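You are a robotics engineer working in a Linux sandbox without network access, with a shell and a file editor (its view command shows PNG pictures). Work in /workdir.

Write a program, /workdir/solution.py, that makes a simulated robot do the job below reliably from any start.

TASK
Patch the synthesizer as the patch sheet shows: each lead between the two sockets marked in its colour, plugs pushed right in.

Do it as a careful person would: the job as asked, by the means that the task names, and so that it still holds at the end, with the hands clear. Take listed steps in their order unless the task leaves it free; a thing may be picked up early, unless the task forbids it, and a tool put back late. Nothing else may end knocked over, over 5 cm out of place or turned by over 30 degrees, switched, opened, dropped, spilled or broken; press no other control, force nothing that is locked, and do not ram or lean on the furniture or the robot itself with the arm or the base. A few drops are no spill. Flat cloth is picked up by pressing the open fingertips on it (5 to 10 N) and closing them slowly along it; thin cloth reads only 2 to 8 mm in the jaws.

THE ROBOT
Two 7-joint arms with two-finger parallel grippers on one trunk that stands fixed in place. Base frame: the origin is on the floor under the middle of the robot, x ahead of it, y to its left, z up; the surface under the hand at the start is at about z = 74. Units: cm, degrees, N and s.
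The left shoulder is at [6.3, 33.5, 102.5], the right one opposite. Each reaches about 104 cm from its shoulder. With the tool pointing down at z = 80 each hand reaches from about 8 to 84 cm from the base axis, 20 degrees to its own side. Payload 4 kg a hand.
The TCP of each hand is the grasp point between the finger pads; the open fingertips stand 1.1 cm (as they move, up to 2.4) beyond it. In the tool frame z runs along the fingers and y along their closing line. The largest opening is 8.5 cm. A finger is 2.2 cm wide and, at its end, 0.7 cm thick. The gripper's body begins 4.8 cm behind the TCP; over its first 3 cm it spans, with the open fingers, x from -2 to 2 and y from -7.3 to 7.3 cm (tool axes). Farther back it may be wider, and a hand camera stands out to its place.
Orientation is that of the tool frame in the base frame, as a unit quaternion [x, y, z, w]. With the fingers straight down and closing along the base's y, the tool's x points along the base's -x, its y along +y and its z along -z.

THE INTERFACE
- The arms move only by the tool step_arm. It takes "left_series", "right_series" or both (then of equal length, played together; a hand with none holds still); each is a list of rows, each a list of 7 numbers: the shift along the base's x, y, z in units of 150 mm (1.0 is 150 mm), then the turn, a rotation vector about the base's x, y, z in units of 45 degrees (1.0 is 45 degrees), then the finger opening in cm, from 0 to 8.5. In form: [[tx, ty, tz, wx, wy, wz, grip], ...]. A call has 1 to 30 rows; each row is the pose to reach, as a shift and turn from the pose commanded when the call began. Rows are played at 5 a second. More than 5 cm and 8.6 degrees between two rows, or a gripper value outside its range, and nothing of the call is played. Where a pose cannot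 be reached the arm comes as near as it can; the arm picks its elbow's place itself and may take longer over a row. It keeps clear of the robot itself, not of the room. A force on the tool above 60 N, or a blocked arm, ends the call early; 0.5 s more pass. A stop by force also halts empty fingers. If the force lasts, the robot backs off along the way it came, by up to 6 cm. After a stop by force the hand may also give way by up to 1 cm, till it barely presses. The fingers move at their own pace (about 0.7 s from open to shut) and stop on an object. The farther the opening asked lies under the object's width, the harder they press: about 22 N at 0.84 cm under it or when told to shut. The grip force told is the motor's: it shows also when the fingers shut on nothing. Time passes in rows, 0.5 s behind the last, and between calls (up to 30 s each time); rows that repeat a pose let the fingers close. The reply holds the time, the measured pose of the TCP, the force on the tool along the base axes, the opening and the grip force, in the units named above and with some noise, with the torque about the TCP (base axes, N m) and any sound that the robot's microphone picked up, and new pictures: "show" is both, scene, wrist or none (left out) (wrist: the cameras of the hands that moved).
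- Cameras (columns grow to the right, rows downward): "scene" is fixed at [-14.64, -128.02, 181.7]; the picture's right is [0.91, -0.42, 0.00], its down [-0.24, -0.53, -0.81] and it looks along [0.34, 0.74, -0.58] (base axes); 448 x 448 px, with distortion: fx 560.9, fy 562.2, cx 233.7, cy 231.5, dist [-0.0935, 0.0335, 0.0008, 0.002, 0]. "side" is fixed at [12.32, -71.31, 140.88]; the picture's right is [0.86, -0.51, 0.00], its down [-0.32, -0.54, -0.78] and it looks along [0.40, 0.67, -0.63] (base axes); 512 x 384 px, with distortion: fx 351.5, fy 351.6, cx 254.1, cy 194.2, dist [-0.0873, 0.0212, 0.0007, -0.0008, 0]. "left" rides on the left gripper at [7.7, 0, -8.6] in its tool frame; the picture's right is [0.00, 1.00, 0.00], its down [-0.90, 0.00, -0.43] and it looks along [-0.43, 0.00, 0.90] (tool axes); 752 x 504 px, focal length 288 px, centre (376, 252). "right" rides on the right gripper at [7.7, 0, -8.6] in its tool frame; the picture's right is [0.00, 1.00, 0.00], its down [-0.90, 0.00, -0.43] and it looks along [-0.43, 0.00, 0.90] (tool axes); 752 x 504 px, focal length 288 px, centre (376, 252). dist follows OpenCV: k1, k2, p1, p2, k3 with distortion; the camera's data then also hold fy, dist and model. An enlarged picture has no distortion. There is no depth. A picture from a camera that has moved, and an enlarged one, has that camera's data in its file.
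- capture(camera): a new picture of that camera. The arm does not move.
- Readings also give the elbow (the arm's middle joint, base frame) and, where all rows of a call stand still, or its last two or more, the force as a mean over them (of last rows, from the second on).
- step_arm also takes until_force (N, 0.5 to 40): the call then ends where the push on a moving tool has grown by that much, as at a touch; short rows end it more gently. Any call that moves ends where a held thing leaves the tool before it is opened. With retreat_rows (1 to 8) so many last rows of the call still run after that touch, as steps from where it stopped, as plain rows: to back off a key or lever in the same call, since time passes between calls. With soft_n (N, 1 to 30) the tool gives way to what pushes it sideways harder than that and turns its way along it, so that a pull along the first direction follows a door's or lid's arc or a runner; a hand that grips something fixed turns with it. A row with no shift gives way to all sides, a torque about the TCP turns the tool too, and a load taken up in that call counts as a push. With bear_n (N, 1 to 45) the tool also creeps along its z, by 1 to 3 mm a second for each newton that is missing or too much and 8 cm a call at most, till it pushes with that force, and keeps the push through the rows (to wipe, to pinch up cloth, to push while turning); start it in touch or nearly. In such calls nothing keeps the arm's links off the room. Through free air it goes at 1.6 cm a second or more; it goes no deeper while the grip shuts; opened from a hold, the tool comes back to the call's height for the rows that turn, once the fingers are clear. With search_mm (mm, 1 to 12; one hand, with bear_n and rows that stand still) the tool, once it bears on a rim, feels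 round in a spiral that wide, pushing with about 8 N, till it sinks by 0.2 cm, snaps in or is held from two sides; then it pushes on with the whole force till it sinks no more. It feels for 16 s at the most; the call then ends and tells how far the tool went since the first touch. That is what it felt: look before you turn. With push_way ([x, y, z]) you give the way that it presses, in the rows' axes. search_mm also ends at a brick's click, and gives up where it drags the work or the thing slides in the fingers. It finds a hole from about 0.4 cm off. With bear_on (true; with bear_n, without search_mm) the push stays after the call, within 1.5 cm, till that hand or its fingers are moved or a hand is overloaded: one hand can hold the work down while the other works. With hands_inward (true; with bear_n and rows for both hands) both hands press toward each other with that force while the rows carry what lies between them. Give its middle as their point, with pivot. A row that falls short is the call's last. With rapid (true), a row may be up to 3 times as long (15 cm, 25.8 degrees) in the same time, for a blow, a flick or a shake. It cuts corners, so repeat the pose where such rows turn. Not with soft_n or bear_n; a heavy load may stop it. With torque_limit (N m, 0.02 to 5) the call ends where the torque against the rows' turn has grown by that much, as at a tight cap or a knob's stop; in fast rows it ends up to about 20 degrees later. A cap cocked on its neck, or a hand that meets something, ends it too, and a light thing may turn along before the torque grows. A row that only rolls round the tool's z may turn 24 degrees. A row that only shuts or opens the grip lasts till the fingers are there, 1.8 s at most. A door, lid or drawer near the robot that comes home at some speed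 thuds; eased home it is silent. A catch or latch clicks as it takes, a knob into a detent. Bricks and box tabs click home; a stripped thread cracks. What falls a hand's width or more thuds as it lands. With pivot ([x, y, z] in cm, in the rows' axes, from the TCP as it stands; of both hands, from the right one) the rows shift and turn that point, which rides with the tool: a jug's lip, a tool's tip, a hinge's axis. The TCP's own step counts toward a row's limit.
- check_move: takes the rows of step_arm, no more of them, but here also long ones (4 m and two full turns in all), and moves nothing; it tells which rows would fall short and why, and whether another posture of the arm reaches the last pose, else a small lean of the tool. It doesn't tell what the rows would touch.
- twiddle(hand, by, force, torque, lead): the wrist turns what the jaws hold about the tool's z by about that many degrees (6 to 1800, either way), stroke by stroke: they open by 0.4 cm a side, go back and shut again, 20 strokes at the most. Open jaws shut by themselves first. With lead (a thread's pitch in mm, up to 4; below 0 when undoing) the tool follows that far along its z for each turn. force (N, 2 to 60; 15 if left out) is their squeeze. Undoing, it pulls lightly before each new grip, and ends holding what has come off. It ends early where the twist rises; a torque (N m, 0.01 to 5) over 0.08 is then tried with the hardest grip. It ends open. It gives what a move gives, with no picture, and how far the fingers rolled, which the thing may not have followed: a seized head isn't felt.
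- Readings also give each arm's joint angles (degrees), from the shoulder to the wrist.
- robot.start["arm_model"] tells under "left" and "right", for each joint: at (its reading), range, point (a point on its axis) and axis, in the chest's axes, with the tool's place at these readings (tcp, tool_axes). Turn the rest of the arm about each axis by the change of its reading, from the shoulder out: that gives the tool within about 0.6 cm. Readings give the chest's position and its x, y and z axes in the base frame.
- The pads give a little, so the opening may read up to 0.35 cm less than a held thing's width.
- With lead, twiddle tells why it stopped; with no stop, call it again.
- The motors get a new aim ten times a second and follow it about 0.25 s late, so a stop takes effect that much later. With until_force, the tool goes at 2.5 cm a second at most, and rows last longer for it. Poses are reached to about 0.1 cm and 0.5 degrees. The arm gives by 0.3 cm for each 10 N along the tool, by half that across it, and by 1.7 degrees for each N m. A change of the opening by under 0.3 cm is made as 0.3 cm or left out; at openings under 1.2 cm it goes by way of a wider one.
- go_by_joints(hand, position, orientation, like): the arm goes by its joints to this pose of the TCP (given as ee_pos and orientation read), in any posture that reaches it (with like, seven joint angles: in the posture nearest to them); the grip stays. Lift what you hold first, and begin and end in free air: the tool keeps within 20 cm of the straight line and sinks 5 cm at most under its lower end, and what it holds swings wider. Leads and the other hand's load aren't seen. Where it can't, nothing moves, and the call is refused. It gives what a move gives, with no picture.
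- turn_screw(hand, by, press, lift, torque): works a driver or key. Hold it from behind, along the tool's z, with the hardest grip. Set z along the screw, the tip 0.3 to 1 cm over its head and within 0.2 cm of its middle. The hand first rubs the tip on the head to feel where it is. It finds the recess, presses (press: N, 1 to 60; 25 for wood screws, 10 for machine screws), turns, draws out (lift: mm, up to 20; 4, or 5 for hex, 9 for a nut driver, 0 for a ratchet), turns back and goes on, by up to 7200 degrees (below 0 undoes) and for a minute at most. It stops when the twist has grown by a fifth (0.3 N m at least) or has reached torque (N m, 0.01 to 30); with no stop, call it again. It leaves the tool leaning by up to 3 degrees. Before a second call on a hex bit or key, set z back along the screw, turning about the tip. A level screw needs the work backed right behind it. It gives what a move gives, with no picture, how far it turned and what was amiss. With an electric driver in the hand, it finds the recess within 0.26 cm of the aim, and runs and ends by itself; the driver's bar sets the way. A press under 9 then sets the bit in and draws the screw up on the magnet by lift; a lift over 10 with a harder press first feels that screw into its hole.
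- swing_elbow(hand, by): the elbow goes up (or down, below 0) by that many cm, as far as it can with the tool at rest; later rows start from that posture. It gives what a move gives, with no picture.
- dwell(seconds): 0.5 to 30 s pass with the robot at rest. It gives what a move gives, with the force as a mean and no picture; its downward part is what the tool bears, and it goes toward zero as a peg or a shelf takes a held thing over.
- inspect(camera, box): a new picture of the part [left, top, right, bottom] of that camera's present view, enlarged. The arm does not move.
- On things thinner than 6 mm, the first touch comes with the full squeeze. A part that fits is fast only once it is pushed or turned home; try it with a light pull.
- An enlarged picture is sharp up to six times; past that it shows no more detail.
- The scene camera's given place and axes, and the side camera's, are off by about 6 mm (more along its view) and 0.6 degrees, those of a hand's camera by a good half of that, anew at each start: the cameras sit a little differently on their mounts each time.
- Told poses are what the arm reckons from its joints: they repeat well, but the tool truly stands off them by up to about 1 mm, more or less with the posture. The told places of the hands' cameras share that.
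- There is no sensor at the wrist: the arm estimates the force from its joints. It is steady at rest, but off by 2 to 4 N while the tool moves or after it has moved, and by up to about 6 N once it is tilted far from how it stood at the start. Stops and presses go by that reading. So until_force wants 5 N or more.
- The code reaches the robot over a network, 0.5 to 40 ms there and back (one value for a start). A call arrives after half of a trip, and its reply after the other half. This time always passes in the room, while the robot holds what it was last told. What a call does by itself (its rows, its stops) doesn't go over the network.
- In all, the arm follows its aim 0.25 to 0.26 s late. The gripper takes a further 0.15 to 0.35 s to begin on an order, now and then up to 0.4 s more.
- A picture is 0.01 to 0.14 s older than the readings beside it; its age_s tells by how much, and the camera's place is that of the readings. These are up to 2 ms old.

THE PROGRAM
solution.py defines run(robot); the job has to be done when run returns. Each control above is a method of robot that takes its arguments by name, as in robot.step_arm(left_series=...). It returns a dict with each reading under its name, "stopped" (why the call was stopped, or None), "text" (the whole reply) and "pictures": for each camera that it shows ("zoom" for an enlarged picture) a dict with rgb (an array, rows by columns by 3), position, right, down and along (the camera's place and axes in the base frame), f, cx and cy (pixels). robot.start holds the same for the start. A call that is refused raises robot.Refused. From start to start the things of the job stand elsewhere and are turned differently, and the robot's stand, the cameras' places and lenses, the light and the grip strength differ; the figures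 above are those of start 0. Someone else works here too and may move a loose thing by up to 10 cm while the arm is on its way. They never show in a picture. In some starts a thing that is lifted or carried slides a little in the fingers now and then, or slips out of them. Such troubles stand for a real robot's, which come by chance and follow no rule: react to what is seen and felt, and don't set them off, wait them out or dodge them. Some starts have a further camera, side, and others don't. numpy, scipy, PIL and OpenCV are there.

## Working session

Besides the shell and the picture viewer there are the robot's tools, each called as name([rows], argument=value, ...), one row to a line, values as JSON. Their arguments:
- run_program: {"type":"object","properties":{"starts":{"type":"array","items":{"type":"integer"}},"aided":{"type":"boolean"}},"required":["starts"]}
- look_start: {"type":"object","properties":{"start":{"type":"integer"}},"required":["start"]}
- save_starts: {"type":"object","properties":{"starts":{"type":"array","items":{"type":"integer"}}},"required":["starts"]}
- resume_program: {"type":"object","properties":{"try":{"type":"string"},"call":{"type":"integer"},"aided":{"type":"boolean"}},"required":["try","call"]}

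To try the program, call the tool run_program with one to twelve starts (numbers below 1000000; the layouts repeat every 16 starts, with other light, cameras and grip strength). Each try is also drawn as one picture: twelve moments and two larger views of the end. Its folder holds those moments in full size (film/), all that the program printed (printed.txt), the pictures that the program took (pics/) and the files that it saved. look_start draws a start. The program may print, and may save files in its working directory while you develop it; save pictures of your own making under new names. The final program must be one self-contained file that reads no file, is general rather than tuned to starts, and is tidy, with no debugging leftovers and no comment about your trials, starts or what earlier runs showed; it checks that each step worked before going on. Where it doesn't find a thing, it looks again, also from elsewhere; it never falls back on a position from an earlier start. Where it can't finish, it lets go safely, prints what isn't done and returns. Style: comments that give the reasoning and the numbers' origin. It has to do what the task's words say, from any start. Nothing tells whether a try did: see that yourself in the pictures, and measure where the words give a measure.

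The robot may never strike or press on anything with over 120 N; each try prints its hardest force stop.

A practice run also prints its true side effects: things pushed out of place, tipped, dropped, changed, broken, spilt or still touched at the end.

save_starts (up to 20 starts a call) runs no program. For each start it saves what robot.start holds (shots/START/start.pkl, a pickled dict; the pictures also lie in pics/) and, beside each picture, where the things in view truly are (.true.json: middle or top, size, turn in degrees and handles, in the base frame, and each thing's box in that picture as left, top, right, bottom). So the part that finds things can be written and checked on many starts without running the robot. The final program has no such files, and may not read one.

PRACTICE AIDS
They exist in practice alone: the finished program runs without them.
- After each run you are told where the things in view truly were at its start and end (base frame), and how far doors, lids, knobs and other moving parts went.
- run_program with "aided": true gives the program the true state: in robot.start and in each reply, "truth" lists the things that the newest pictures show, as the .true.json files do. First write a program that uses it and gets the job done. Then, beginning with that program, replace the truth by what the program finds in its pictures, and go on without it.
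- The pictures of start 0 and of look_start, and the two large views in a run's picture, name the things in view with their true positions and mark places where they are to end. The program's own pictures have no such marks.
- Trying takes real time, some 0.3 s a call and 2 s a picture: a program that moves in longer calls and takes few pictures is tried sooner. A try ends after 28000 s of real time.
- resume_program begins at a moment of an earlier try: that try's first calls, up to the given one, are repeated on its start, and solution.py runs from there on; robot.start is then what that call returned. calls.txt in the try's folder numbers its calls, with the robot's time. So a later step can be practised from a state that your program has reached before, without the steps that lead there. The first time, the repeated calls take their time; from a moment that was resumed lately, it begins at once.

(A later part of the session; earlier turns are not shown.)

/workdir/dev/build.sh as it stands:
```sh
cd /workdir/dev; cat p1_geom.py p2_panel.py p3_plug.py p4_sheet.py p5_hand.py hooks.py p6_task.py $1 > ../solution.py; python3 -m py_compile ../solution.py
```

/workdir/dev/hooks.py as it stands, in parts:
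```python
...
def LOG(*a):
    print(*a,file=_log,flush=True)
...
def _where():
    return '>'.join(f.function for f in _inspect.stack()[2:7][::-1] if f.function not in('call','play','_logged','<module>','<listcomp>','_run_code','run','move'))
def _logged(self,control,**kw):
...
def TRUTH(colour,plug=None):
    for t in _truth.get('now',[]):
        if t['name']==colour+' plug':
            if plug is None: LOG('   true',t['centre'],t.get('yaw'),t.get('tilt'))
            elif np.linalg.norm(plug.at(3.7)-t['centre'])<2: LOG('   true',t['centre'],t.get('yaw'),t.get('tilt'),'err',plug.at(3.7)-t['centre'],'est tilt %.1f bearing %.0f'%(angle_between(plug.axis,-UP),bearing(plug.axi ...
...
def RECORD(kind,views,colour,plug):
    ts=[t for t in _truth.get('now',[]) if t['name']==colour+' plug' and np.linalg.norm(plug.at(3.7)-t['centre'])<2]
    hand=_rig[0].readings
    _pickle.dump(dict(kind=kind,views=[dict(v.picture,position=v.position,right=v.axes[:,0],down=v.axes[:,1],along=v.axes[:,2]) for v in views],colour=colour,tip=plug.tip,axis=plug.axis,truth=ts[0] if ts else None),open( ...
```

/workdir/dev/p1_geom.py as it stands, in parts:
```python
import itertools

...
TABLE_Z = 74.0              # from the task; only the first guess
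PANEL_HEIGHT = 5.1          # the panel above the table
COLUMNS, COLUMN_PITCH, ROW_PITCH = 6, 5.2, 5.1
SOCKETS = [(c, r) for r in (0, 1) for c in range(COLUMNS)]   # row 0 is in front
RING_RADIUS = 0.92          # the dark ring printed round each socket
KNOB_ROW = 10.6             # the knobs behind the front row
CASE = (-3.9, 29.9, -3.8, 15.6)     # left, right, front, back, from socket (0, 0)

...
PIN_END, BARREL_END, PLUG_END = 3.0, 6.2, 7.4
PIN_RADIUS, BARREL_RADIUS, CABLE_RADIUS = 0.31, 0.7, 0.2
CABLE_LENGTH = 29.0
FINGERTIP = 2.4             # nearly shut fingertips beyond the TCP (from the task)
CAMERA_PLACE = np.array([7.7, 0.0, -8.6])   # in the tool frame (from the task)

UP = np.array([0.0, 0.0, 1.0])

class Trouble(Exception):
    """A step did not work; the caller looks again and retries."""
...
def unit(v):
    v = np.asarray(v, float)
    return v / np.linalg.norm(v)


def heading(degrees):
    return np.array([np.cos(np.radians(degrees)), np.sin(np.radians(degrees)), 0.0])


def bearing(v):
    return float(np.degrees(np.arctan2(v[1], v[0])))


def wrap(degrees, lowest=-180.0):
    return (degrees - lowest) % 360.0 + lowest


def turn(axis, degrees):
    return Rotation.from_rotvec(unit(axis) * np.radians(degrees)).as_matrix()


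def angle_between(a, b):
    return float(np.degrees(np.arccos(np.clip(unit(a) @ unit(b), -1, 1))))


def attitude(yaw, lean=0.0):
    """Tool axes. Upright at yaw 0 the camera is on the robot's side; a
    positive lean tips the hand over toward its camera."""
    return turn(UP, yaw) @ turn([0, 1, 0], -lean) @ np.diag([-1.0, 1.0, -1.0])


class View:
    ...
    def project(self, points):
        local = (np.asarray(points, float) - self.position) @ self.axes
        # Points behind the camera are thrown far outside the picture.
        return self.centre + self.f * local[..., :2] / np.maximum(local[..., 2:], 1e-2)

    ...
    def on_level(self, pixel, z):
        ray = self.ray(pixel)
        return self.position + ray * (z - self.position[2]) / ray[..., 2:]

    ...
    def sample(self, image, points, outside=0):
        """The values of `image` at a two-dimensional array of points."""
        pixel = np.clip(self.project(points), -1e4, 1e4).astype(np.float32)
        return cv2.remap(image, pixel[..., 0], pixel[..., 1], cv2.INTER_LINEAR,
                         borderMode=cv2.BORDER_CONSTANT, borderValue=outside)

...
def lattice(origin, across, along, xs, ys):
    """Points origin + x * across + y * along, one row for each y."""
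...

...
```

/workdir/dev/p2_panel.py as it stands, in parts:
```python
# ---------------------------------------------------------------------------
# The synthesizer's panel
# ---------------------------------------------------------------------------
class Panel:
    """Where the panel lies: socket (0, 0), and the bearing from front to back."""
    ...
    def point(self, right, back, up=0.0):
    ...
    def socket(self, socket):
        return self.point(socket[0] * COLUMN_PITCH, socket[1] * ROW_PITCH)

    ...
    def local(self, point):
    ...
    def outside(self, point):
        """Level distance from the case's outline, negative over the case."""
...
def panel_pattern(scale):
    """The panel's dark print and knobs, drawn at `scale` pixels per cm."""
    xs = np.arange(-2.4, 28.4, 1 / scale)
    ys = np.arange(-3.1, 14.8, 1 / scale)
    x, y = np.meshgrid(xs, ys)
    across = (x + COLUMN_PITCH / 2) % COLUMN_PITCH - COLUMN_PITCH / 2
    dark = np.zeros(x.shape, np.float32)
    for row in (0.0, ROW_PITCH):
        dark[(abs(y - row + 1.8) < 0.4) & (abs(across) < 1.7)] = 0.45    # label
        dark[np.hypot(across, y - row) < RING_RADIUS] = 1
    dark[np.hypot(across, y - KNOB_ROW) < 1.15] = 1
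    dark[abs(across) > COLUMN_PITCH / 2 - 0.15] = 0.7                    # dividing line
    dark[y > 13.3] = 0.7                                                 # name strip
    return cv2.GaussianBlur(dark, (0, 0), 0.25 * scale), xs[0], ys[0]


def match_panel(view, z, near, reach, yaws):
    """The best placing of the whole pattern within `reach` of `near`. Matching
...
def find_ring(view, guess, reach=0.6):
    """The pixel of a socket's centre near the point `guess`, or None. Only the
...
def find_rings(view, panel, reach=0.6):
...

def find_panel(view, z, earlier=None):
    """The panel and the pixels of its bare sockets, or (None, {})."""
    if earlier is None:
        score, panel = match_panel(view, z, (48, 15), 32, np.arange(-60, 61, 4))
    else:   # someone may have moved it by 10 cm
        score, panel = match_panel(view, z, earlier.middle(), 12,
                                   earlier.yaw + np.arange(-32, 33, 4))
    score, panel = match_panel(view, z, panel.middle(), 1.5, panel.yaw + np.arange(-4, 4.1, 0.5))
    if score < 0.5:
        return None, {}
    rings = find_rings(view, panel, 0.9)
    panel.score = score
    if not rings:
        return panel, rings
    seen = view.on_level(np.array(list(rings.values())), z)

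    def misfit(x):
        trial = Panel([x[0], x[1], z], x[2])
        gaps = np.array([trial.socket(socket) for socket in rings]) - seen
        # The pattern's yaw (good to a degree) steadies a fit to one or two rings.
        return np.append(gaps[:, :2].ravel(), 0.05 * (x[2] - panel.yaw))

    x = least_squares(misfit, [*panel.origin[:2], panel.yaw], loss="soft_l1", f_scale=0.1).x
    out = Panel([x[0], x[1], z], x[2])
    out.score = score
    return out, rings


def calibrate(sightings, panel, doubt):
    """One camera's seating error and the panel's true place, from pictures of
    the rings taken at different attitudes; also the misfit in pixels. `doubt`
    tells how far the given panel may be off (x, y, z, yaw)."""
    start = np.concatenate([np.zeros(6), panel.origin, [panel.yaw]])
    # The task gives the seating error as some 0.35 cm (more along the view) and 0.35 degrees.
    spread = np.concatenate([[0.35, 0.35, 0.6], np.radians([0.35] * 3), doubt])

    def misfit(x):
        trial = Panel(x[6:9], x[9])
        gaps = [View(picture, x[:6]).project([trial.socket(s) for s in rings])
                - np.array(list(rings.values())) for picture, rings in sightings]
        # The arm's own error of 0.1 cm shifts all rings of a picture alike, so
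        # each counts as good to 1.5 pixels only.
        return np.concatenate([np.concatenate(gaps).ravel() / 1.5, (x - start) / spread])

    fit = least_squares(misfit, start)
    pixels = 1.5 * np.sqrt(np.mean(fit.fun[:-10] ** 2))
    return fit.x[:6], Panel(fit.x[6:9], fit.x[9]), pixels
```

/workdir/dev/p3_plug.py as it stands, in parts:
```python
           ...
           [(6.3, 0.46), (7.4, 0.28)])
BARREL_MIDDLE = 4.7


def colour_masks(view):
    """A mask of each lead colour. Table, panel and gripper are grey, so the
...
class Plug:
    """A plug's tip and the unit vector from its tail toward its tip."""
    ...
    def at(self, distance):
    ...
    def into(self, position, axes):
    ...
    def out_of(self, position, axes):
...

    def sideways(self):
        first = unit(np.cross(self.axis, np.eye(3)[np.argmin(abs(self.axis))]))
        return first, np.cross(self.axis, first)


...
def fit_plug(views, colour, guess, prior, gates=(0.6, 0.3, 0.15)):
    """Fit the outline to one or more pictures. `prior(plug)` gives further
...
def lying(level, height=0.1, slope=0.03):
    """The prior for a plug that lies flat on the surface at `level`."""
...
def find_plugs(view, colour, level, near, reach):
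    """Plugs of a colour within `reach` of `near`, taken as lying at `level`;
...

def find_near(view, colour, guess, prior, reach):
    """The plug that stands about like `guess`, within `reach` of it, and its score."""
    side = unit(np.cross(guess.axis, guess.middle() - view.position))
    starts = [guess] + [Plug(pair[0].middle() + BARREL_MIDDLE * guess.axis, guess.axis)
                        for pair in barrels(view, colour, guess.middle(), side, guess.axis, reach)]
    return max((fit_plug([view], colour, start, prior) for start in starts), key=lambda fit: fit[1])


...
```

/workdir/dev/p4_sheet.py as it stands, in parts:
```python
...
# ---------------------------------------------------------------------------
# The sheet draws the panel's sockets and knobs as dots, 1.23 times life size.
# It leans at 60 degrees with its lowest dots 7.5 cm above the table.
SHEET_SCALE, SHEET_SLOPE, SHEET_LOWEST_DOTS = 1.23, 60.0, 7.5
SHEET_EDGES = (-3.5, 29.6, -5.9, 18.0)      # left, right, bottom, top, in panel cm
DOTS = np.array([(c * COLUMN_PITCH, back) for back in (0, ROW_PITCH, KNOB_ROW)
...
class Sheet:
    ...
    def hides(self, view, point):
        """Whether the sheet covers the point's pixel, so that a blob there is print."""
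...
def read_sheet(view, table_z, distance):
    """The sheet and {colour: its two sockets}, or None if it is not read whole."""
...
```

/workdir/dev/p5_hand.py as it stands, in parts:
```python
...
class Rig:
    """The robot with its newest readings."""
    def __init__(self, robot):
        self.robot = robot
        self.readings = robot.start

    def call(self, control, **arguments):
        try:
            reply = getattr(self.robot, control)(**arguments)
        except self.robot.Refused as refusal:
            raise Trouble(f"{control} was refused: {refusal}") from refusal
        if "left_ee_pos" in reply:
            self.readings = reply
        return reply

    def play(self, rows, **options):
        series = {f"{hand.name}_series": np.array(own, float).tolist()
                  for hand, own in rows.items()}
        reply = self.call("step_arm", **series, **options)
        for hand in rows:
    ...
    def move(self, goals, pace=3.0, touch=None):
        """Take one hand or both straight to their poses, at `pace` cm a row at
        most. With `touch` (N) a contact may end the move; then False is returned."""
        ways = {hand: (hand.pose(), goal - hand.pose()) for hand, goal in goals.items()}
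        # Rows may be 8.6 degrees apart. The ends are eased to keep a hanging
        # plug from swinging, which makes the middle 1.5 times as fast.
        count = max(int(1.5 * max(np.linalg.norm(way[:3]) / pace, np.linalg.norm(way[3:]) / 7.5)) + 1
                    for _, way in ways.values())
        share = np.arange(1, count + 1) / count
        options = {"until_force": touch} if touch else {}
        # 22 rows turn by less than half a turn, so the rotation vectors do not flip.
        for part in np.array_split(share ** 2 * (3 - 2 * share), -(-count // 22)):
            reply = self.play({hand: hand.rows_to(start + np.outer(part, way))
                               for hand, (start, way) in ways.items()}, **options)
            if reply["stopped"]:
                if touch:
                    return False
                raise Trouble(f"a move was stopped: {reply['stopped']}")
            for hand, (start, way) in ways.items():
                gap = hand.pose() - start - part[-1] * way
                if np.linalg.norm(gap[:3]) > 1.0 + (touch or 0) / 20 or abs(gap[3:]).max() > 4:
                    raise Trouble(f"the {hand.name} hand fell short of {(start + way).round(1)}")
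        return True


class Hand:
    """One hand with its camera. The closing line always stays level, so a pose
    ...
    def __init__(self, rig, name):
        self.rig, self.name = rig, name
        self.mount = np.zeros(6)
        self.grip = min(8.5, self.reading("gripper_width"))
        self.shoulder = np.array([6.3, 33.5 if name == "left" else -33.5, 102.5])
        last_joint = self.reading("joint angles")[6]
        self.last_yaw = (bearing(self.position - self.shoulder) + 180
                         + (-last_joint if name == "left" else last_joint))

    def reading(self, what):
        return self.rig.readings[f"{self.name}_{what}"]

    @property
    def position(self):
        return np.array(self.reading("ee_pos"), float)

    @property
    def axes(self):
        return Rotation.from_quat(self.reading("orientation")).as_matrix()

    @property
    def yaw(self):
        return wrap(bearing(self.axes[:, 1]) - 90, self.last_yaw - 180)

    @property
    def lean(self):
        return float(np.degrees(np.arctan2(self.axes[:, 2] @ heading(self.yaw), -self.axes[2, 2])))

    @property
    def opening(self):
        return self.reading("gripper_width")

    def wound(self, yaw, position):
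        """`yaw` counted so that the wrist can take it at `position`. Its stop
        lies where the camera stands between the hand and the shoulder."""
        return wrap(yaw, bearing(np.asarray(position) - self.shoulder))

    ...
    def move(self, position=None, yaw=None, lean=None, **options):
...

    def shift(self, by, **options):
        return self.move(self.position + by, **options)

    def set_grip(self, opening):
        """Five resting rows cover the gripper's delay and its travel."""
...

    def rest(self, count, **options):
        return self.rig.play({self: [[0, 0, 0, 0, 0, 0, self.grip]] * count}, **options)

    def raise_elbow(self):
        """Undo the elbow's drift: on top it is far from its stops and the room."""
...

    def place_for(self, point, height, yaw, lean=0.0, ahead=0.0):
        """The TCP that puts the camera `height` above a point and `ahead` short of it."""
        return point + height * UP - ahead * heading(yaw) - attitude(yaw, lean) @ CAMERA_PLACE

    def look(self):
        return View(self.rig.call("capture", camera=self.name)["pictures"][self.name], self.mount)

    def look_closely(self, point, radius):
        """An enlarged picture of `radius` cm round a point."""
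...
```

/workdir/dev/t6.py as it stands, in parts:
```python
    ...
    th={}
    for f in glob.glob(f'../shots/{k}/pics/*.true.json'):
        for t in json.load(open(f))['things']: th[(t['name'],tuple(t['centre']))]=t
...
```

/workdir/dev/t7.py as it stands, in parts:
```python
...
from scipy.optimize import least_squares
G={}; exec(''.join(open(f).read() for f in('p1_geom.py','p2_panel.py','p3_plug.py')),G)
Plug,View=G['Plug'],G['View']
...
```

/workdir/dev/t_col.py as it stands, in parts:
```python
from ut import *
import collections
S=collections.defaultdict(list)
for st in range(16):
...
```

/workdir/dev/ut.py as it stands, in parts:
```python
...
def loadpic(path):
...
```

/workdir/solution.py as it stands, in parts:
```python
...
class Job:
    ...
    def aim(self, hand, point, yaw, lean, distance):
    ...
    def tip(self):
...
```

```bash
cd /workdir/dev; cat > t8.py <<'E'
from ut import *
from scipy.optimize import least_squares
G={}; exec(''.join(open(f).read() for f in('p1_geom.py','p2_panel.py')),G)
names=['clock','wobble','tone','filter','envelope','amp']
for k in range(16):
    th={}
    for f in glob.glob(f'../shots/{k}/pics/*.true.json'):
        for t in json.load(open(f))['things']:
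            if 'synth' in t['name']: th[t['name']]=t
    ks={names.index(n.split()[1]):np.array(t['centre']) for n,t in th.items() if 'knob' in n}
    a,b=(min(ks),max(ks)) if ks else (0,0)
    print(k,a,b,'%.3f'%(np.linalg.norm(ks[a]-ks[b])/(b-a)) if b>a else '',th.get('synthesizer',{}).get('size'),end=' | ')
# free-scale calibration on run 011
R='../runs/011_start0/pics/'
for hand,files in (('left',['015','018','020','023']),('right',[os.path.basename(f)[:3] for f in sorted(glob.glob(R+'0[23]*_right.png'))][:2])):
    S=[]
    for n in files:
        pic=loadpic(R+f'{n}_{hand}.png'); P,r=G['find_panel'](G['View'](pic),79.15); S.append((pic,r))
    def f(x):
        G['COLUMN_PITCH'],G['ROW_PITCH']=x[10:12]; T=G['Panel'](x[6:9],x[9])
        return np.concatenate([(G['View'](p,x[:6]).project([T.socket(s) for s in r])-np.array(list(r.values()))).ravel()/.3 for p,r in S]+[x[:3]/.5,x[3:6]/.006,[(x[8]-79.17)/.03]])
    x=least_squares(f,[0]*6+[44,33.5,79.17,-16.6,5.2,5.1]).x; print('\n',hand,x.round(3).tolist()); G['COLUMN_PITCH'],G['ROW_PITCH']=5.2,5.1
E
python3 t8.py
```

```text
0 5 5  None | 1 5 5  None | 2 5 5  None | 3 5 5  None | 4 5 5  None | 5 5 5  None | 6 5 5  None | 7 4 4  None | 8 5 5  None | 9 5 5  None | 10 5 5  None | 11 5 5  None | 12 4 4  None | 13 5 5  None | 14 5 5  None | 15 5 5  None | 
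 left [-0.395, 0.06, -0.286, -0.005, 0.007, 0.0, 44.023, 33.76, 79.063, -16.492, 5.294, 5.181]

 right [0.466, -0.162, 0.184, -0.002, 0.002, 0.001, 44.305, 33.924, 79.171, -17.076, 5.374, 5.257]
```

```bash
cd /workdir/dev; cp p6_task.py old_p6.py; python3 - <<'E'
s=open('p1_geom.py').read()
s=s.replace("PANEL_HEIGHT = 5.1 ","PANEL_HEIGHT = 5.2 ").replace("6, 5.2, 5.1","6, 5.3, 5.2").replace("RING_RADIUS = 0.92 ","RING_RADIUS = 0.94 ").replace("KNOB_ROW = 10.6","KNOB_ROW = 10.8").replace("CASE = (-3.9, 29.9, -3.8, 15.6)","CASE = (-4.0, 30.5, -3.9, 15.9)")
s=s.replace('''UP = np.array''','''HAND_LENGTH = 31.0          # wrist joint to TCP (from the arm model)
# Shoulder to wrist: links of 42.1 and 31.4 give 24.3 to 73.5 between the elbow's stops.
WRIST_REACH = (26.0, 71.0)

UP = np.array''')
open('p1_geom.py','w').write(s)
s=open('p2_panel.py').read()
s=s.replace("np.arange(-2.4, 28.4, 1 / scale)","np.arange(-2.45, 28.95, 1 / scale)").replace("np.arange(-3.1, 14.8, 1 / scale)","np.arange(-3.15, 15.1, 1 / scale)").replace("y > 13.3","y > 13.55")
old=s[s.index("def find_panel("):s.index("def calibrate(")]
new='''def fit_rings(view, panel, rings):
    """The panel shifted and turned onto the rings' pixels."""
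    if not rings:
        return panel
    z = panel.origin[2]
    seen = view.on_level(np.array(list(rings.values())), z)

    def misfit(x):
        trial = Panel([x[0], x[1], z], x[2])
        gaps = np.array([trial.socket(socket) for socket in rings]) - seen
        # The given yaw (good to a degree) steadies a fit to one or two rings.
        return np.append(gaps[:, :2].ravel(), 0.05 * (x[2] - panel.yaw))

    x = least_squares(misfit, [*panel.origin[:2], panel.yaw], loss="soft_l1", f_scale=0.1).x
    return Panel([x[0], x[1], z], x[2])


def find_panel(view, z, earlier=None):
    """The panel and the pixels of its bare sockets, or (None, {})."""
    if earlier is None:     # anywhere in view, facing the robot more or less
        score, panel = match_panel(view, z, view.position + (12, -5, 0), 32, np.arange(-60, 61, 4))
    else:                   # someone may have moved it by 10 cm
        score, panel = match_panel(view, z, earlier.middle(), 12,
                                   earlier.yaw + np.arange(-32, 33, 4))
    score, panel = match_panel(view, z, panel.middle(), 1.5, panel.yaw + np.arange(-4, 4.1, 0.5))
    if score < 0.5:
        return None, {}
    rings = find_rings(view, panel, 0.9)
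    return fit_rings(view, panel, rings), rings


'''
s=s.replace(old,new)
open('p2_panel.py','w').write(s)
s=open('p4_sheet.py').read()
s=s.replace("1.23 times","1.21 times").replace("= 1.23, 60.0","= 1.21, 60.0").replace("(-3.5, 29.6, -5.9, 18.0)","(-3.6, 30.1, -6.0, 18.3)")
open('p4_sheet.py','w').write(s)

s=open('p3_plug.py').read()
s=s.replace('''def find_near(view, colour, guess, prior, reach):''','''def barrel_front(view, colour, plug):
    """How far from the supposed tip the colour begins along the plug's near
    side, or None if no barrel shows there. Unlike the outline's width, this
    edge stays sharp in the shade between the fingers."""
    side = unit(np.cross(plug.axis, plug.middle() - view.position))
    near = plug.tip + (BARREL_RADIUS - 0.05) * np.cross(plug.axis, side)
    along = np.arange(0.5, PLUG_END, 0.02)
    mask = colour_masks(view)[colour].astype(np.float32)
    strip = view.sample(mask, lattice(near, side, plug.axis, np.linspace(-0.2, 0.2, 5), -along))
    # The barrel is the first stretch of colour that is 0.8 cm long.
    solid = ndimage.binary_opening(strip.mean(1) > 0.5, np.ones(40))
    return float(along[solid.argmax()]) if solid.any() and not solid[0] else None


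def find_near(view, colour, guess, prior, reach):''')
s=s.replace('''    def sideways(self):''','''    def turned(self, pivot, rotation):
        return Plug(pivot + rotation @ (self.tip - pivot), rotation @ self.axis)

    def sideways(self):''')
open('p3_plug.py','w').write(s)

s=open('p5_hand.py').read()
s=s.replace('''                if touch:
                    return False''','''                if touch and "force" in reply["stopped"]:
                    return False''')
s=s.replace('''                if np.linalg.norm(gap[:3]) > 1.0 + (touch''','''                # Under a push the arm gives by some 0.4 cm for each 10 N.
                if np.linalg.norm(gap[:3]) > 1.0 + (touch''')
s=s.replace('''        self.mount = np.zeros(6)
''','''        self.mount = np.zeros(6)
        self.held = None        # the plug in its fingers, in the tool frame
''')
s=s.replace('''    def wound(self''','''    @property
    def plug(self):
        return self.held.out_of(self.position, self.axes)

    def hold(self, plug):
        self.held = plug.into(self.position, self.axes)

    def reaches(self, pose):
        wrist = pose[:3] - HAND_LENGTH * attitude(*pose[3:])[:, 2]
        return WRIST_REACH[0] < np.linalg.norm(wrist - self.shoulder) < WRIST_REACH[1]

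    def wound(self''')
s=s.replace('''    def shift(self''','''    def go(self, pose, **options):
        return self.rig.move({self: pose}, **options)

    def travel(self, position, yaw, lean=0.0):
        """A move in free air. Long turns are made upright, because a hand that
        leans away from the shoulder runs into the stop of joint 6."""
        yaw = self.wound(yaw, position)
        if abs(yaw - self.yaw) > 100:
            if abs(self.lean) > 10:
                self.move(lean=0)
            self.move(position, yaw, 0)
        self.move(position, yaw, lean)

    def shift(self''')
old=s[s.index("    def place_for"):s.index("    def look(self)")]
new='''    def aim(self, point, yaw, lean, distance):
        """Look at a point from a distance. It comes to lie 12 degrees off the
        tool's axis, in the part of the picture that the fingers leave free."""
        slope = np.radians(lean + 12)
        camera = point + distance * (np.cos(slope) * UP - np.sin(slope) * heading(yaw))
        self.travel(camera - attitude(yaw, lean) @ CAMERA_PLACE, yaw, lean)
        return self.look()

'''
s=s.replace(old,new)
s=s.replace('''    def rest(self''','''    def let_go(self):
        """Opening to 2.5 cm frees a barrel without touching its neighbours."""
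        self.held = None
        self.set_grip(2.5)

    def rest(self''')
open('p5_hand.py','w').write(s)
E
cat > p6_task.py <<'E'


# ---------------------------------------------------------------------------
# The job
# ---------------------------------------------------------------------------
# Where the pads take a plug (cm from its tip). On the pin the 2.2 cm wide finger
# stays clear of the barrel. On the barrel the fingertips end 0.5 cm behind its
# face, so that they stay off the panel when the plug is right in.
GRIP_ON_PIN, GRIP_ON_BARREL = 1.35, 5.3
PAD = 1.2               # a point well within the pads, along the tool from the TCP
SLANT = 20.0            # the barrel crosses the left tool's axis, so the cable passes the palm
GIVING = (90.0, 45.0)   # the right hand's yaw and lean that turn the tail up toward the left hand
HANGING = 34.5          # from the held plug's tail down to the free plug's tip
STEP_TRIES, LEAD_TRIES = 2, 12


class Job:
    """What is known of the table, and the steps that patch a lead."""

    def __init__(self, robot):
        self.rig = Rig(robot)
        self.left, self.right = Hand(self.rig, "left"), Hand(self.rig, "right")
        self.table = TABLE_Z
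        self.panel = self.sheet = None
        self.patch = {}         # colour: its two sockets, in the order of plugging
        self.plugged = {}       # socket: the yaw at which the left hand got at it
        self.free_spot = None   # where the lead in hand was taken from
        self.retry = 0          # how often the present step has failed; varies its choices

    # ----- Looking round -----------------------------------------------------
    def survey(self):
        left, right = self.left, self.right
        for hand in (right, left):
            hand.move([*hand.position[:2], self.table + 38])
        self.locate_panel()
        self.read_patch()
        self.touch_panel()
        self.panel = self.calibrate(left, [(45, -10, 32), (90, 25, 28), (180, 0, 24),
                                           (215, 10, 28)], doubt=[3, 3, 0.05, 3])
        self.park_left()
        self.calibrate(right, [(100, 30, 32), (140, 20, 25), (110, 35, 23)], doubt=[0.1] * 4)

    def locate_panel(self):
        for place in ((42, 22), (48, 8), (45, 36), (42, -5)):
            self.left.travel(np.append(place, self.table + 39), 0)
            self.panel, rings = find_panel(self.left.look(), self.table + PANEL_HEIGHT)
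            if len(rings) >= 8:
                return
        raise Trouble("the synthesizer was not found")

    def read_patch(self):
        for back, right, lean in ((9, 16, 35), (5, 10, 35), (6, 23, 30), (0, 15, 42)):
            place = self.panel.point(right, back, 29)
            self.left.travel(place, max(self.panel.yaw, bearing(place - self.left.shoulder) + 10), lean)
            reading = read_sheet(self.left.look(), self.table, 45)
            if reading:
                self.sheet, patch = reading
                # Leads go in from left to right, each with its rear plug first,
                # so that the hands mostly work over the part that is still bare.
                pairs = {colour: sorted(pair, key=lambda socket: socket[::-1], reverse=True)
                         for colour, pair in patch.items()}
                self.patch = dict(sorted(pairs.items(),
                                         key=lambda item: (item[1][0][0], -item[1][0][1])))
                LOG(self.patch)
                return
        raise Trouble("the patch sheet could not be read")

    def touch_panel(self):
        """Feel the panel's height with shut fingers, midway between four sockets."""
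        left = self.left
        left.grip = 0
        left.travel(self.panel.point(3.5 * COLUMN_PITCH, ROW_PITCH / 2, 14), 150)
        left.shift(-9 * UP, touch=6)
        touched = not left.shift(-4 * UP, pace=0.15, touch=5)
        height = left.position[2] - FINGERTIP
        left.shift(6 * UP)
        left.grip = 8.5
        left.shift(8 * UP)
        LOG('  touch', height)
        if not touched or abs(height - self.panel.origin[2]) > 1.5:
            raise Trouble("the panel was not felt where it was seen")
        self.panel.origin[2] = height
        self.table = height - PANEL_HEIGHT

    def calibrate(self, hand, attitudes, doubt):
        """Find how a hand's camera is seated; returns the panel as it sees it."""
        sightings = []
        for yaw, lean, distance in attitudes:
            view = hand.aim(self.panel.point(15, ROW_PITCH / 2), yaw, lean, distance)
            # Near the known place only: a cropped view might match a column off.
            _, panel = match_panel(view, self.panel.origin[2], self.panel.middle(), 2.5,
                                   self.panel.yaw + np.arange(-4, 4.1))
            rings = find_rings(view, panel, 0.9)
            LOG('  rings', len(rings), _)
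            if len(rings) >= 6:
                sightings.append((view.picture, rings))
        if len(sightings) < len(attitudes) - 1:
            raise Trouble(f"the {hand.name} camera saw too few sockets")
        mount, panel, misfit = calibrate(sightings, self.panel, doubt)
        LOG('  mount', hand.name, mount.round(5).tolist(), panel.origin, panel.yaw, misfit)
        if misfit > 1.0 or np.linalg.norm(mount[:3]) > 2.0:
            raise Trouble("the pictures of the panel disagree")
        hand.mount = mount
        return panel

    def station(self):
        """Where leads change hands: over the table beside the synthesizer, so
        that a lead that slips falls where it can be picked up again."""
        edge = min(self.panel.point(CASE[1], back)[1] for back in CASE[2:])
        return np.array([np.clip(self.panel.middle()[0], 40, 48), edge - 14, self.table + 40])

    def park_left(self):
        self.left.travel(self.panel.point(2, 3, 36), 110)

    def park_right(self):
        self.right.move(self.station() + (0, -12, -6), GIVING[0], 0)

    # ----- Picking a lead up -------------------------------------------------
    def seek(self, colour):
        """The most accessible loose plug of a colour and the level it lies on."""
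        right = self.right
        right.grip = 8.5
        middle = self.station() * (1, 1, 0) + self.table * UP
        looks = [(0, -12, 180), (-4, -30, 150), (2, 4, 130), (10, -14, 200), (0, 22, 130)]
        for x, y, yaw in np.roll(looks, -(self.retry // 2), 0):
            area = middle + (x, y, 0)
            view = right.aim(area, yaw, -5, 42)
            right.raise_elbow()
            found = [(score - self.awkwardness(view, plug, level), plug, level)
                     for level in (self.table, self.panel.origin[2])
                     for score, plug in find_plugs(view, colour, level, area, 35)
                     if self.is_loose(view, plug, level)]
            LOG('  found', [(round(s, 2), p.tip, round(bearing(p.axis))) for s, p, _ in found])
            if found:
                found.sort(key=lambda entry: -entry[0])
                return found[self.retry % len(found)][1:]
        raise Trouble("no loose plug was found")

    def is_loose(self, view, plug, level):
        """Neither print on the sheet, nor in a socket, nor beside a knob."""
        pin = plug.at(GRIP_ON_PIN)
        if self.sheet.hides(view, plug.middle()) or self.pin_grip(plug, level) is None:
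            return False
        if level == self.table:
            return self.panel.outside(pin) > 2
        return self.panel.outside(pin) < 0 and self.panel.local(pin)[1] < KNOB_ROW - 4

    def awkwardness(self, view, plug, level):
        """A penalty for cables under the fingers, a close case and a leaning grip."""
        footprint = lattice(plug.at(GRIP_ON_PIN), np.cross(UP, plug.axis), plug.axis,
                            np.linspace(-1.9, 1.9, 20), np.linspace(-1.3, 1.0, 12))
        clutter = sum(view.sample(mask, footprint).mean() for mask in colour_masks(view).values())
        return (4 * clutter + 0.1 * np.clip(8 - self.panel.outside(plug.tip), 0, 8)
                + 0.02 * abs(self.pin_grip(plug, level)[4]))

    def pin_grip(self, plug, level):
        """The right hand's pose astride a lying pin, camera on the tip's side.
        It leans only as far as the elbow needs; None if that does not help."""
        yaw = self.right.wound(bearing(-plug.axis), plug.tip)
        for lean in (0, -4, 4, -8, 8, -12, 12, -16, 16, -20, 20):
            # The fingertips reach 0.55 cm past the pin's middle, 0.15 short of the table.
            place = plug.at(GRIP_ON_PIN) - (FINGERTIP - 0.55) * attitude(yaw, lean)[:, 2]
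            corner = FINGERTIP * np.cos(np.radians(lean)) + 1.1 * np.sin(np.radians(abs(lean)))
            place[2] = max(place[2], level + 0.1 + corner)
            pose = self.right.pose(place, yaw, lean)
            if self.right.reaches(pose):
                return pose
        return None

    def pick(self, colour):
        right = self.right
        self.park_left()
        plug, level = self.seek(colour)
        grip = self.pin_grip(plug, level)
        right.grip = 2.2
        right.move([*grip[:2], self.table + 30], grip[3], 0)
        views = []
        for side in (-5, 5):
            right.move(grip[:3] + 18 * UP + side * heading(grip[3] + 90), lean=grip[4])
            views.append(right.look_closely(plug.middle(), 6))
        plug, score = fit_plug(views, colour, plug, lying(level, 0.4, 0.15), gates=WIDE_GATES)
        LOG('  plug', plug.tip, plug.axis, score); TRUTH(colour, plug); RECORD('lying', views, colour, plug)
        grip = self.pin_grip(plug, level)
        if score < 0.4 or grip is None:
            raise Trouble("the plug was not seen again from close by")
        grip[3] = wrap(grip[3], right.yaw - 180)
        right.go(grip + (0, 0, 6, 0, 0))
        right.go(grip + (0, 0, 2, 0, 0), touch=7)
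        right.go(grip, pace=0.4, touch=6)
        if right.position[2] > grip[2] + 0.3:
            raise Trouble("the fingers came down on something")
        if abs(right.set_grip(0) - 2 * PIN_RADIUS) > 0.15:
            right.let_go()
            raise Trouble("the fingers did not shut on a pin")
        right.hold(plug)
        self.free_spot = plug.at(PLUG_END) * (1, 1, 0) + self.table * UP

    def lift(self, hand):
        """Straight up until the free plug hangs clear of all that stands below.
        A lead that snags stops the move."""
        clearance = 14 if self.panel.outside(hand.position) < 5 else 6
        height = self.table + HANGING + clearance
        if hand.position[2] < height - 2:
            top = np.array([np.clip(hand.position[0], 30, 48), hand.position[1], height])
            if not hand.move(top, lean=-10 if hand is self.left else 0, touch=9):
                raise Trouble("the lead is caught on something")

    # ----- From hand to hand -------------------------------------------------
    def barrel_grip(self, plug):
        """The left hand's pose on the barrel of the plug in the right hand."""
        yaw = self.left.wound(self.right.yaw, plug.tip)
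        tilt = np.degrees(np.arctan2(-plug.axis @ heading(yaw), -plug.axis[2]))
        # The two tools must stay 67 degrees apart, or the left camera meets the right hand.
        slant = min(SLANT, tilt + self.right.lean - 67)
        if slant < 2 or tilt > 100:
            raise Trouble("the plug has turned too far in the fingers")
        lean = slant - tilt
        return self.left.pose(plug.at(GRIP_ON_BARREL) - PAD * attitude(yaw, lean)[:, 2], yaw, lean)

    def sight_given(self, colour):
        """The plug in the right hand as the left camera sees it. Two views from
        either side fix its distance and slope, which one view leaves open."""
        left, right = self.left, self.right
        guess = right.plug
        grip = self.barrel_grip(guess)
        axes = attitude(*grip[3:])
        left.grip = 4.0
        views = []
        for side in (-5, 5):
            left.travel(grip[:3] - 9 * axes[:, 2] + side * axes[:, 1], *grip[3:])
            views.append(left.look_closely(guess.middle(), 5))
        pads = guess.at(GRIP_ON_PIN)

        def pinched(plug):
            """The pin may have slid between the pads, but it still lies flat on them."""
            return np.append((plug.at(GRIP_ON_PIN) - pads) / 0.7, plug.axis @ right.axes[:, 1] / 0.05)

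        for sag in (0, 20, -20, 45):
            start = guess.turned(pads, turn(right.axes[:, 1], sag))
            plug, score = fit_plug(views, colour, start, pinched, gates=WIDE_GATES)
            LOG('  handing', plug.tip - guess.tip, angle_between(plug.axis, guess.axis), score); TRUTH(colour, plug)
            if score > 0.7:
                RECORD('handing', views, colour, plug)
                return plug
        raise Trouble("the plug was not seen in the right hand")

    def take_over(self, colour):
        left, right = self.left, self.right
        plug = self.sight_given(colour)
        right.hold(plug)
        grip = self.barrel_grip(plug)
        back = np.append(-attitude(*grip[3:])[:, 2], (0, 0))
        left.go(grip + 8 * back)
        left.go(grip + 3 * back)
        if not left.go(grip, pace=0.6, touch=8) or abs(left.set_grip(0) - 2 * BARREL_RADIUS) > 0.2:
            left.set_grip(4.0)
            left.go(grip + 9 * back)
            raise Trouble("the left fingers missed the barrel")
        left.hold(plug)
        right.let_go()
        right.shift(-7 * right.axes[:, 2])

    def hand_over_first(self, colour):
        self.lift(self.right)
        self.right.travel(self.station(), *GIVING)
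        self.take_over(colour)

    def hand_over_second(self, colour):
        self.right.go(self.waiting_pose(self.patch[colour][0]))
        self.take_over(colour)
        self.park_right()

    def catch(self, colour):
        """Take the pin of the plug that hangs below the left hand, with the
        right hand lying level; its camera is then 10 cm lower."""
        left, right = self.left, self.right
        right.grip = 4.0
        right.travel(self.station() + (-3, -12, -8), *GIVING)
        self.lift(left)
        left.travel(self.station() + (3, 4, 5), 160, -25)
        ahead = heading(GIVING[0])
        guess = Plug(left.plug.at(PLUG_END) + 4.5 * heading(left.yaw) - HANGING * UP, -UP)
        right.move(guess.tip - 14 * ahead + 14 * UP, lean=60)
        views = []
        for side in (-4, 4):
            right.move(guess.tip - 11 * ahead + (side, 0, 2), lean=90)
            views.append(right.look_closely(guess.middle(), 9))

        def plumb(plug):
            return np.append((plug.tip - guess.tip) / 4, plug.axis[:2] / 0.2)

        plug, _ = find_near(views[0], colour, guess, plumb, 8)
        plug, score = fit_plug(views, colour, plug, plumb, gates=WIDE_GATES)
        LOG('  hanging', plug.tip - guess.tip, score); TRUTH(colour, plug); RECORD('hanging', views, colour, plug)
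        if score < 0.5 or plug.tip[2] < self.table + 9.5:
            raise Trouble("the free plug was not seen hanging")
        place = plug.at(GRIP_ON_PIN) - PAD * ahead
        right.move(place - 5 * ahead)
        right.move(place, pace=1)
        if abs(right.set_grip(0) - 2 * PIN_RADIUS) > 0.15:
            right.let_go()
            right.shift(-8 * ahead)
            raise Trouble("the fingers missed the hanging pin")
        right.hold(plug)
        # Both hands come to one height, which gives the cable slack.
        self.carry(self.station() * (1, 1, 0) + (0, 6, self.panel.origin[2]))

    # ----- Plugging in -------------------------------------------------------
    def carry(self, below):
        """Both hands, each with a plug, to 27 cm above a point at the panel's level."""
        self.rig.move({self.left: self.left.pose(below + 27 * UP, 170, -5),
                       self.right: self.right.pose(self.beside(below) + 23 * UP, *GIVING)})

    @staticmethod
    def beside(point):
        """15 cm leave room between the hands and slack in the cable. Nearer
        to the trunk than 29 cm the right elbow could not fold enough."""
        return np.array([max(point[0] - 4, 29), point[1] - 15, point[2]])

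    def waiting_pose(self, socket):
        return self.right.pose(self.beside(self.panel.socket(socket)) + 15 * UP, *GIVING)

    def upright(self, tip, yaw):
        """The left hand's pose that stands its plug upright with the tip at a point."""
        held = self.left.held
        lean = np.degrees(np.arctan2(held.axis[0], held.axis[2]))
        return self.left.pose(tip - attitude(yaw, lean) @ held.tip, yaw, lean)

    def way_in(self, socket, yaws, own=()):
        """The yaw that keeps the leaning hand and its low camera, which stands
        10 cm out, farthest from the plugs that are in already."""
        target = self.panel.socket(socket)
        others = [self.panel.socket(other) for other in (*self.plugged, *own)]

        def crowding(yaw):
            spots = [target - out * heading(yaw) for out in (5, 10)]
            return sum(np.exp(-np.sum((spot - other) ** 2) / 40) for spot in spots for other in others)

        usable = [yaw for yaw in yaws if self.left.wound(yaw - 15, target) == yaw - 15
                  and self.left.reaches(self.upright(target - PIN_END * UP, yaw))]
        if not usable:
            raise Trouble("the socket is out of reach")
        # Earlier yaws in the list are preferred where the room is about equal.
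        usable.sort(key=lambda yaw: crowding(yaw) + 0.04 * yaws.index(yaw))
        return usable[self.retry % len(usable)]

    def check_panel(self):
        """Make sure from the bare sockets that the synthesizer has not been moved."""
        view = self.left.look()
        rings = find_rings(view, self.panel)
        LOG('  rings', len(rings))
        if len(rings) < 2:
            panel, rings = find_panel(view, self.panel.origin[2], self.panel)
            if rings and np.linalg.norm(panel.middle() - self.panel.middle()) > 0.5:
                self.panel = panel
                raise Trouble("the synthesizer has been moved")

    def check_grip(self, colour):
        """Allow for a plug that has slid along in the left fingers."""
        left = self.left
        front = barrel_front(left.look_closely(left.plug.at(PIN_END), 4), colour, left.plug)
        LOG('  front', front); TRUTH(colour, left.plug)
        if front is not None:
            left.held.tip -= (front - PIN_END) * left.held.axis

    def plug_first(self, colour):
        socket = self.patch[colour][0]
        self.carry(self.panel.socket(socket))
        self.check_panel()
        self.check_grip(colour)
        yaw = self.way_in(socket, [180, 160, 200, 140])
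        if not self.rig.move({self.left: self.upright(self.panel.socket(socket) + 3 * UP, yaw),
                              self.right: self.waiting_pose(socket)}, touch=10):
            raise Trouble("the way down to the socket is blocked")
        self.insert(socket)

    def plug_second(self, colour):
        left = self.left
        first, socket = self.patch[colour]
        target = self.panel.socket(socket)
        yaw = self.way_in(socket, [70, 90, 50, 110, 130, 150, 170, 190, 210, 240])
        # As high as the cable allows, since its other end is plugged in.
        span = np.linalg.norm(target - self.panel.socket(first))
        height = np.clip(np.sqrt(max(0, (CABLE_LENGTH - 3) ** 2 - span ** 2)) + 5, 12, 22)
        left.move(target + height * UP, yaw, 0)
        self.check_panel()
        self.check_grip(colour)
        if not left.go(self.upright(target + 3 * UP, yaw), touch=10):
            raise Trouble("the way down to the socket is blocked")
        self.insert(socket)

    def feel_tip(self, spot):
        """Touch the bare panel with the pin. The camera tells the tip's direction
        well but not its distance; the touch tells that to 0.1 cm."""
        left = self.left
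        left.go(self.upright(spot + 1.2 * UP, left.yaw), pace=1)
        touched = not left.shift(-2.6 * UP, pace=0.2, touch=5)
        ray = left.plug.tip - left.position - left.axes @ CAMERA_PLACE
        error = ray * (spot[2] - left.plug.tip[2]) / ray[2]
        LOG('  touch', error, left.held.tip)
        left.shift(0.8 * UP)
        if not touched or abs(error[2]) > 1.1:
            raise Trouble("the pin did not touch the panel where it should")
        left.held.tip += error @ left.axes

    def insert(self, socket):
        """From 3 cm above the socket until the plug has snapped in."""
        left = self.left
        hole = self.panel.socket(socket)
        view = left.look_closely(hole + 2 * UP, 5)
        pixel = find_ring(view, hole)
        if pixel is not None:       # a cable may hide it; the panel's place serves then
            hole = view.on_level(pixel, hole[2])
        LOG('  ring', pixel, hole - self.panel.socket(socket)); TRUTH(None, left.plug)
        self.feel_tip(hole - 1.7 * heading(left.yaw + 120 * self.retry))

        def depth():
            return hole[2] - left.plug.tip[2]

        left.go(self.upright(hole + 0.6 * UP, left.yaw), pace=1)
        # The pin slides in freely by 0.9 cm. Only then is it safe to push hard.
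        left.shift(-2.6 * UP, pace=0.2, touch=6)
        LOG('  depth', depth())
        if depth() < 0.6:
            left.rest(3, bear_n=8, search_mm=6, push_way=[0, 0, -1])
            LOG('  searched', depth(), left.plug.tip - hole)
        if depth() < 0.6:
            raise Trouble("the pin did not find the socket")
        if not self.push_home(hole):
            raise Trouble("the plug did not snap in")
        self.plugged[socket] = left.yaw
        left.let_go()
        self.withdraw()

    def push_home(self, hole):
        """Push fits take up to 24 N. If there is no snap the plug is askew or has
        slid in the fingers: the socket stands it upright for a new grip."""
        left = self.left
        for force in (26, 32, 36):
            left.shift(-4.5 * UP, pace=0.3, touch=force)
            LOG('  pushed', hole[2] - left.plug.tip[2])
            if self.rig.heard("snap"):
                return True
            left.set_grip(2.5)
            left.go(self.upright(hole - 1.5 * UP, left.yaw), pace=1)
            if left.set_grip(0) < BARREL_RADIUS:
                break
        return False

    def withdraw(self):
        """Back the left hand off its plug and out of the loops. If it hooks one,
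        it dips and tries to one side, rather than pull a plug out."""
        left = self.left
        left.shift(-4 * left.axes[:, 2], touch=10)
        start = left.position
        for side in (0, 4, -4):
            top = [*(start - 5 * left.axes[:, 2] + side * left.axes[:, 1])[:2], self.panel.origin[2] + 24]
            if left.move(top, lean=0, touch=8):
                return
            left.move([*(left.position - side * left.axes[:, 1])[:2], max(start[2], left.position[2] - 6)])
        raise Trouble("the left hand is caught in a loop")

    # ----- When a step fails -------------------------------------------------
    def unplug(self, colour):
        """The second plug has fallen, perhaps among the others. Pulling the first
        one out again lets the lead hang free, as after the first hand-over."""
        left = self.left
        socket = next(socket for socket in self.patch[colour] if socket in self.plugged)
        hole, yaw = self.panel.socket(socket), self.plugged[socket]
        self.park_right()
        plug = Plug(hole - PIN_END * UP, -UP)
        axes = attitude(yaw, SLANT)
        grip = left.pose(plug.at(GRIP_ON_BARREL) - PAD * axes[:, 2], yaw, SLANT)
        left.grip = 3.0
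        left.travel(hole + 24 * UP, yaw)
        self.check_panel()
        left.go(grip + np.append(-7 * axes[:, 2], (0, 0)), touch=10)
        if not left.go(grip, pace=0.6, touch=9) or abs(left.set_grip(0) - 2 * BARREL_RADIUS) > 0.2:
            left.let_go()
            raise Trouble("the plug in the socket could not be gripped")
        left.hold(plug)
        if not left.shift(4.5 * UP, pace=0.3, touch=35):
            left.let_go()
            raise Trouble("the plug does not come out")
        del self.plugged[socket]

    def lay_down(self, hand):
        """Put a hanging lead back, drawing it out flat on the way down."""
        self.lift(hand)
        spot = self.free_spot
        hand.travel(spot + (10, 0, 38), 90 if hand is self.left else 180)
        hand.move(spot + 8 * UP, lean=-40 if hand is self.left else 0)
        hand.shift(-5 * UP, pace=0.5, touch=6)
        hand.let_go()
        hand.move(hand.position + 28 * UP, lean=0)

    def back_off(self):
        """After a failed step: note what has slipped, and lift low hands clear."""
        for hand in (self.left, self.right):
            hand.rest(4)
            if hand.held is not None and hand.opening < 0.4:
                hand.let_go()
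        if self.left.position[2] < self.panel.origin[2] + 14:
            if self.left.held is None:
                self.withdraw()
            else:
                self.left.move([*self.left.position[:2], self.panel.origin[2] + 14], touch=10)
        if self.right.held is None and self.right.position[2] < self.table + 28:
            self.right.shift(-8 * self.right.axes[:, 2])
            self.right.move([*self.right.position[:2], self.table + 30], lean=min(self.right.lean, 45))

    def start_afresh(self, colour):
        """A step keeps failing with this grip, so give the grip up."""
        holding = [hand for hand in (self.left, self.right) if hand.held is not None]
        if len(holding) == 2:
            self.carry(self.station() * (1, 1, 0) + (0, 6, self.panel.origin[2]))
            self.left.let_go()
            self.left.shift(-8 * self.left.axes[:, 2])
            self.park_left()
        elif holding and any(socket in self.plugged for socket in self.patch[colour]):
            holding[0].let_go()     # it hangs on its cable
            self.back_off()
        elif holding:
            (self.park_right if holding[0] is self.left else self.park_left)()
            self.lay_down(holding[0])

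    # ----- The whole ---------------------------------------------------------
    def next_step(self, colour):
        """What follows from which hands hold a plug and how many plugs are in."""
        plugs_in = sum(socket in self.plugged for socket in self.patch[colour])
        if plugs_in == 2:
            return None
        if self.left.held is not None:
            if plugs_in:
                return self.plug_second
            return self.catch if self.right.held is None else self.plug_first
        if self.right.held is not None:
            return self.hand_over_second if plugs_in else self.hand_over_first
        return self.unplug if plugs_in else self.pick

    def patch_lead(self, colour):
        failures = collections.Counter()
        while (step := self.next_step(colour)) and failures.total() < LEAD_TRIES:
            self.retry = failures[step]
            try:
                LOG('STEP', colour, step.__name__)
                step(colour)
            except Trouble as trouble:
                failures[step] += 1
                print(f"{colour} lead: {trouble}"); LOG('TROUBLE', colour, trouble)
                self.back_off()
                if self.next_step(colour) == step and failures[step] % STEP_TRIES == 0:
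                    self.start_afresh(colour)


def run(robot):
    job = Job(robot)
    job.survey()
    for colour in job.patch:
        job.patch_lead(colour)
    job.park_left()
    job.left.look()
E
python3 - <<'E'
s=open('p1_geom.py').read()
s=s.replace("import itertools","import collections\nimport itertools")
open('p1_geom.py','w').write(s)
s=open('p3_plug.py').read()
s=s.replace("BARREL_MIDDLE = 4.7\n","BARREL_MIDDLE = 4.7\nWIDE_GATES = (1.0, 0.5, 0.25, 0.12)     # for a fit that may start 1 cm off\n")
open('p3_plug.py','w').write(s)
s=open('p5_hand.py').read()
s=s.replace('''        self.readings = robot.start
''','''        self.readings = robot.start
        self.sounds = ""        # what the microphone picked up in the last move
''')
s=s.replace('''            self.readings = reply
        return reply
''','''            self.readings = reply
            self.sounds += " ".join(line for line in reply["text"].splitlines() if "heard" in line)
        return reply

    def heard(self, sound):
        return sound in self.sounds
''')
s=s.replace('''        ways = {hand:''','''        self.sounds = ""
        ways = {hand:''')
open('p5_hand.py','w').write(s)
s=open('hooks.py').read()
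s=s.replace("if t['name']==colour+' plug':\n            if plug is None","if t['name'].endswith((colour or '')+' plug'):\n            if plug is None")
s=s.replace("'_run_code','run','move')","'_run_code','run','move','_run_module_as_main','_run_module_code','run_path','patch_lead','go')")
open('hooks.py','w').write(s)
E
sh build.sh; python3 --version
cat > sm.sh <<'E'
# summary of a run's log
grep -E "^  [a-z]|^   true|TROUBLE|STEP|out of reach" /workdir/runs/$1*/log.txt | grep -v raise_elbow | sed 's/ q=[-0-9 ]*//; s/step_ //; s/p=\[.*F=/F=/' | cut -c1-${2:-140}
E
```

```text
Python 3.13.15
```

run_program(starts=[0], aided=true)

```text
start 0: the program ran to its end; ended at 1006 s after 451 calls; force stops 0; side effects: none; picture: runs/012_start0/film.png
truly, at the start (base frame, cm): red patch lead middle [54.5, -33.8, 74.4]; red plug middle [43.3, -35.6, 74.7], turned -92.0 degrees; red plug middle [43.5, -31.7, 74.7], turned 88.0 degrees; yellow patch lead middle [48.7, -15.0, 74.3]; yellow plug middle [37.6, -17.0, 74.7], turned -90.0 degrees; yellow plug middle [37.6, -13.0, 74.7], turned 90.0 degrees; green patch lead middle [45.9, -7.5, 74.3]; green plug middle [34.8, -9.7, 74.7], turned -89.0 degrees; green plug middle [34.7, -5.8, 74.7], turned 92.0 degrees; blue patch lead middle [52.6, -40.5, 74.3]; blue plug middle [41.6, -42.9, 74.7], turned -86.0 degrees; blue plug middle [41.4, -39.0, 74.7], turned 94.0 degrees; purple patch lead middle [55.0, -20.9, 74.3]; purple plug middle [44.4, -24.6, 74.7], turned -81.0 degrees; purple plug middle [43.7, -20.7, 74.7], turned 99.0 degrees; synthesizer amp knob middle [46.8, 5.2, 80.0], turned to 135.0 degrees (shut 0.0, open 270.0)
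truly, at the end (base frame, cm): red patch lead middle [42.1, 22.9, 85.3]; red plug middle [43.0, 11.9, 79.9], turned 154.0 degrees; red plug middle [44.1, 33.7, 79.9], turned 108.0 degrees; yellow patch lead middle [42.4, 26.0, 83.3]; yellow plug middle [42.6, 28.6, 79.9], turned 135.0 degrees; yellow plug middle [46.0, 22.1, 79.9], turned -179.0 degrees; green patch lead middle [46.0, 24.5, 84.3]; green plug middle [44.5, 17.0, 79.9], turned 138.0 degrees; green plug middle [41.1, 23.6, 79.9], turned -60.0 degrees; blue patch lead middle [42.7, 16.4, 83.8]; blue plug middle [41.4, 6.9, 79.9], turned 136.0 degrees; blue plug middle [39.5, 18.5, 79.9], turned -62.0 degrees; purple patch lead middle [41.6, 12.8, 85.7]; purple plug middle [38.0, 13.4, 79.9], turned -21.0 degrees; purple plug middle [36.5, 8.4, 79.9], turned 143.0 degrees; synthesizer clock knob middle [54.5, 30.6, 80.0], turned to 135.0 degrees (shut 0.0, open 270.0)
truly, parts that move: synthesizer amp knob turns from 0 (shut) to 270 (open) degrees: 135 at the start, 135 to 135 on the way, 135 at the end; synthesizer tone knob turns from 0 (shut) to 270 (open) degrees: 135 at the start, 135 to 135 on the way, 135 at the end; synthesizer filter knob turns from 0 (shut) to 270 (open) degrees: 135 at the start, 135 to 135 on the way, 135 at the end; synthesizer envelope knob turns from 0 (shut) to 270 (open) degrees: 135 at the start, 135 to 135 on the way, 135 at the end; synthesizer clock knob turns from 0 (shut) to 270 (open) degrees: 135 at the start, 135 to 135 on the way, 135 at the end; synthesizer wobble knob turns from 0 (shut) to 270 (open) degrees: 135 at the start, 135 to 135 on the way, 135 at the end
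```

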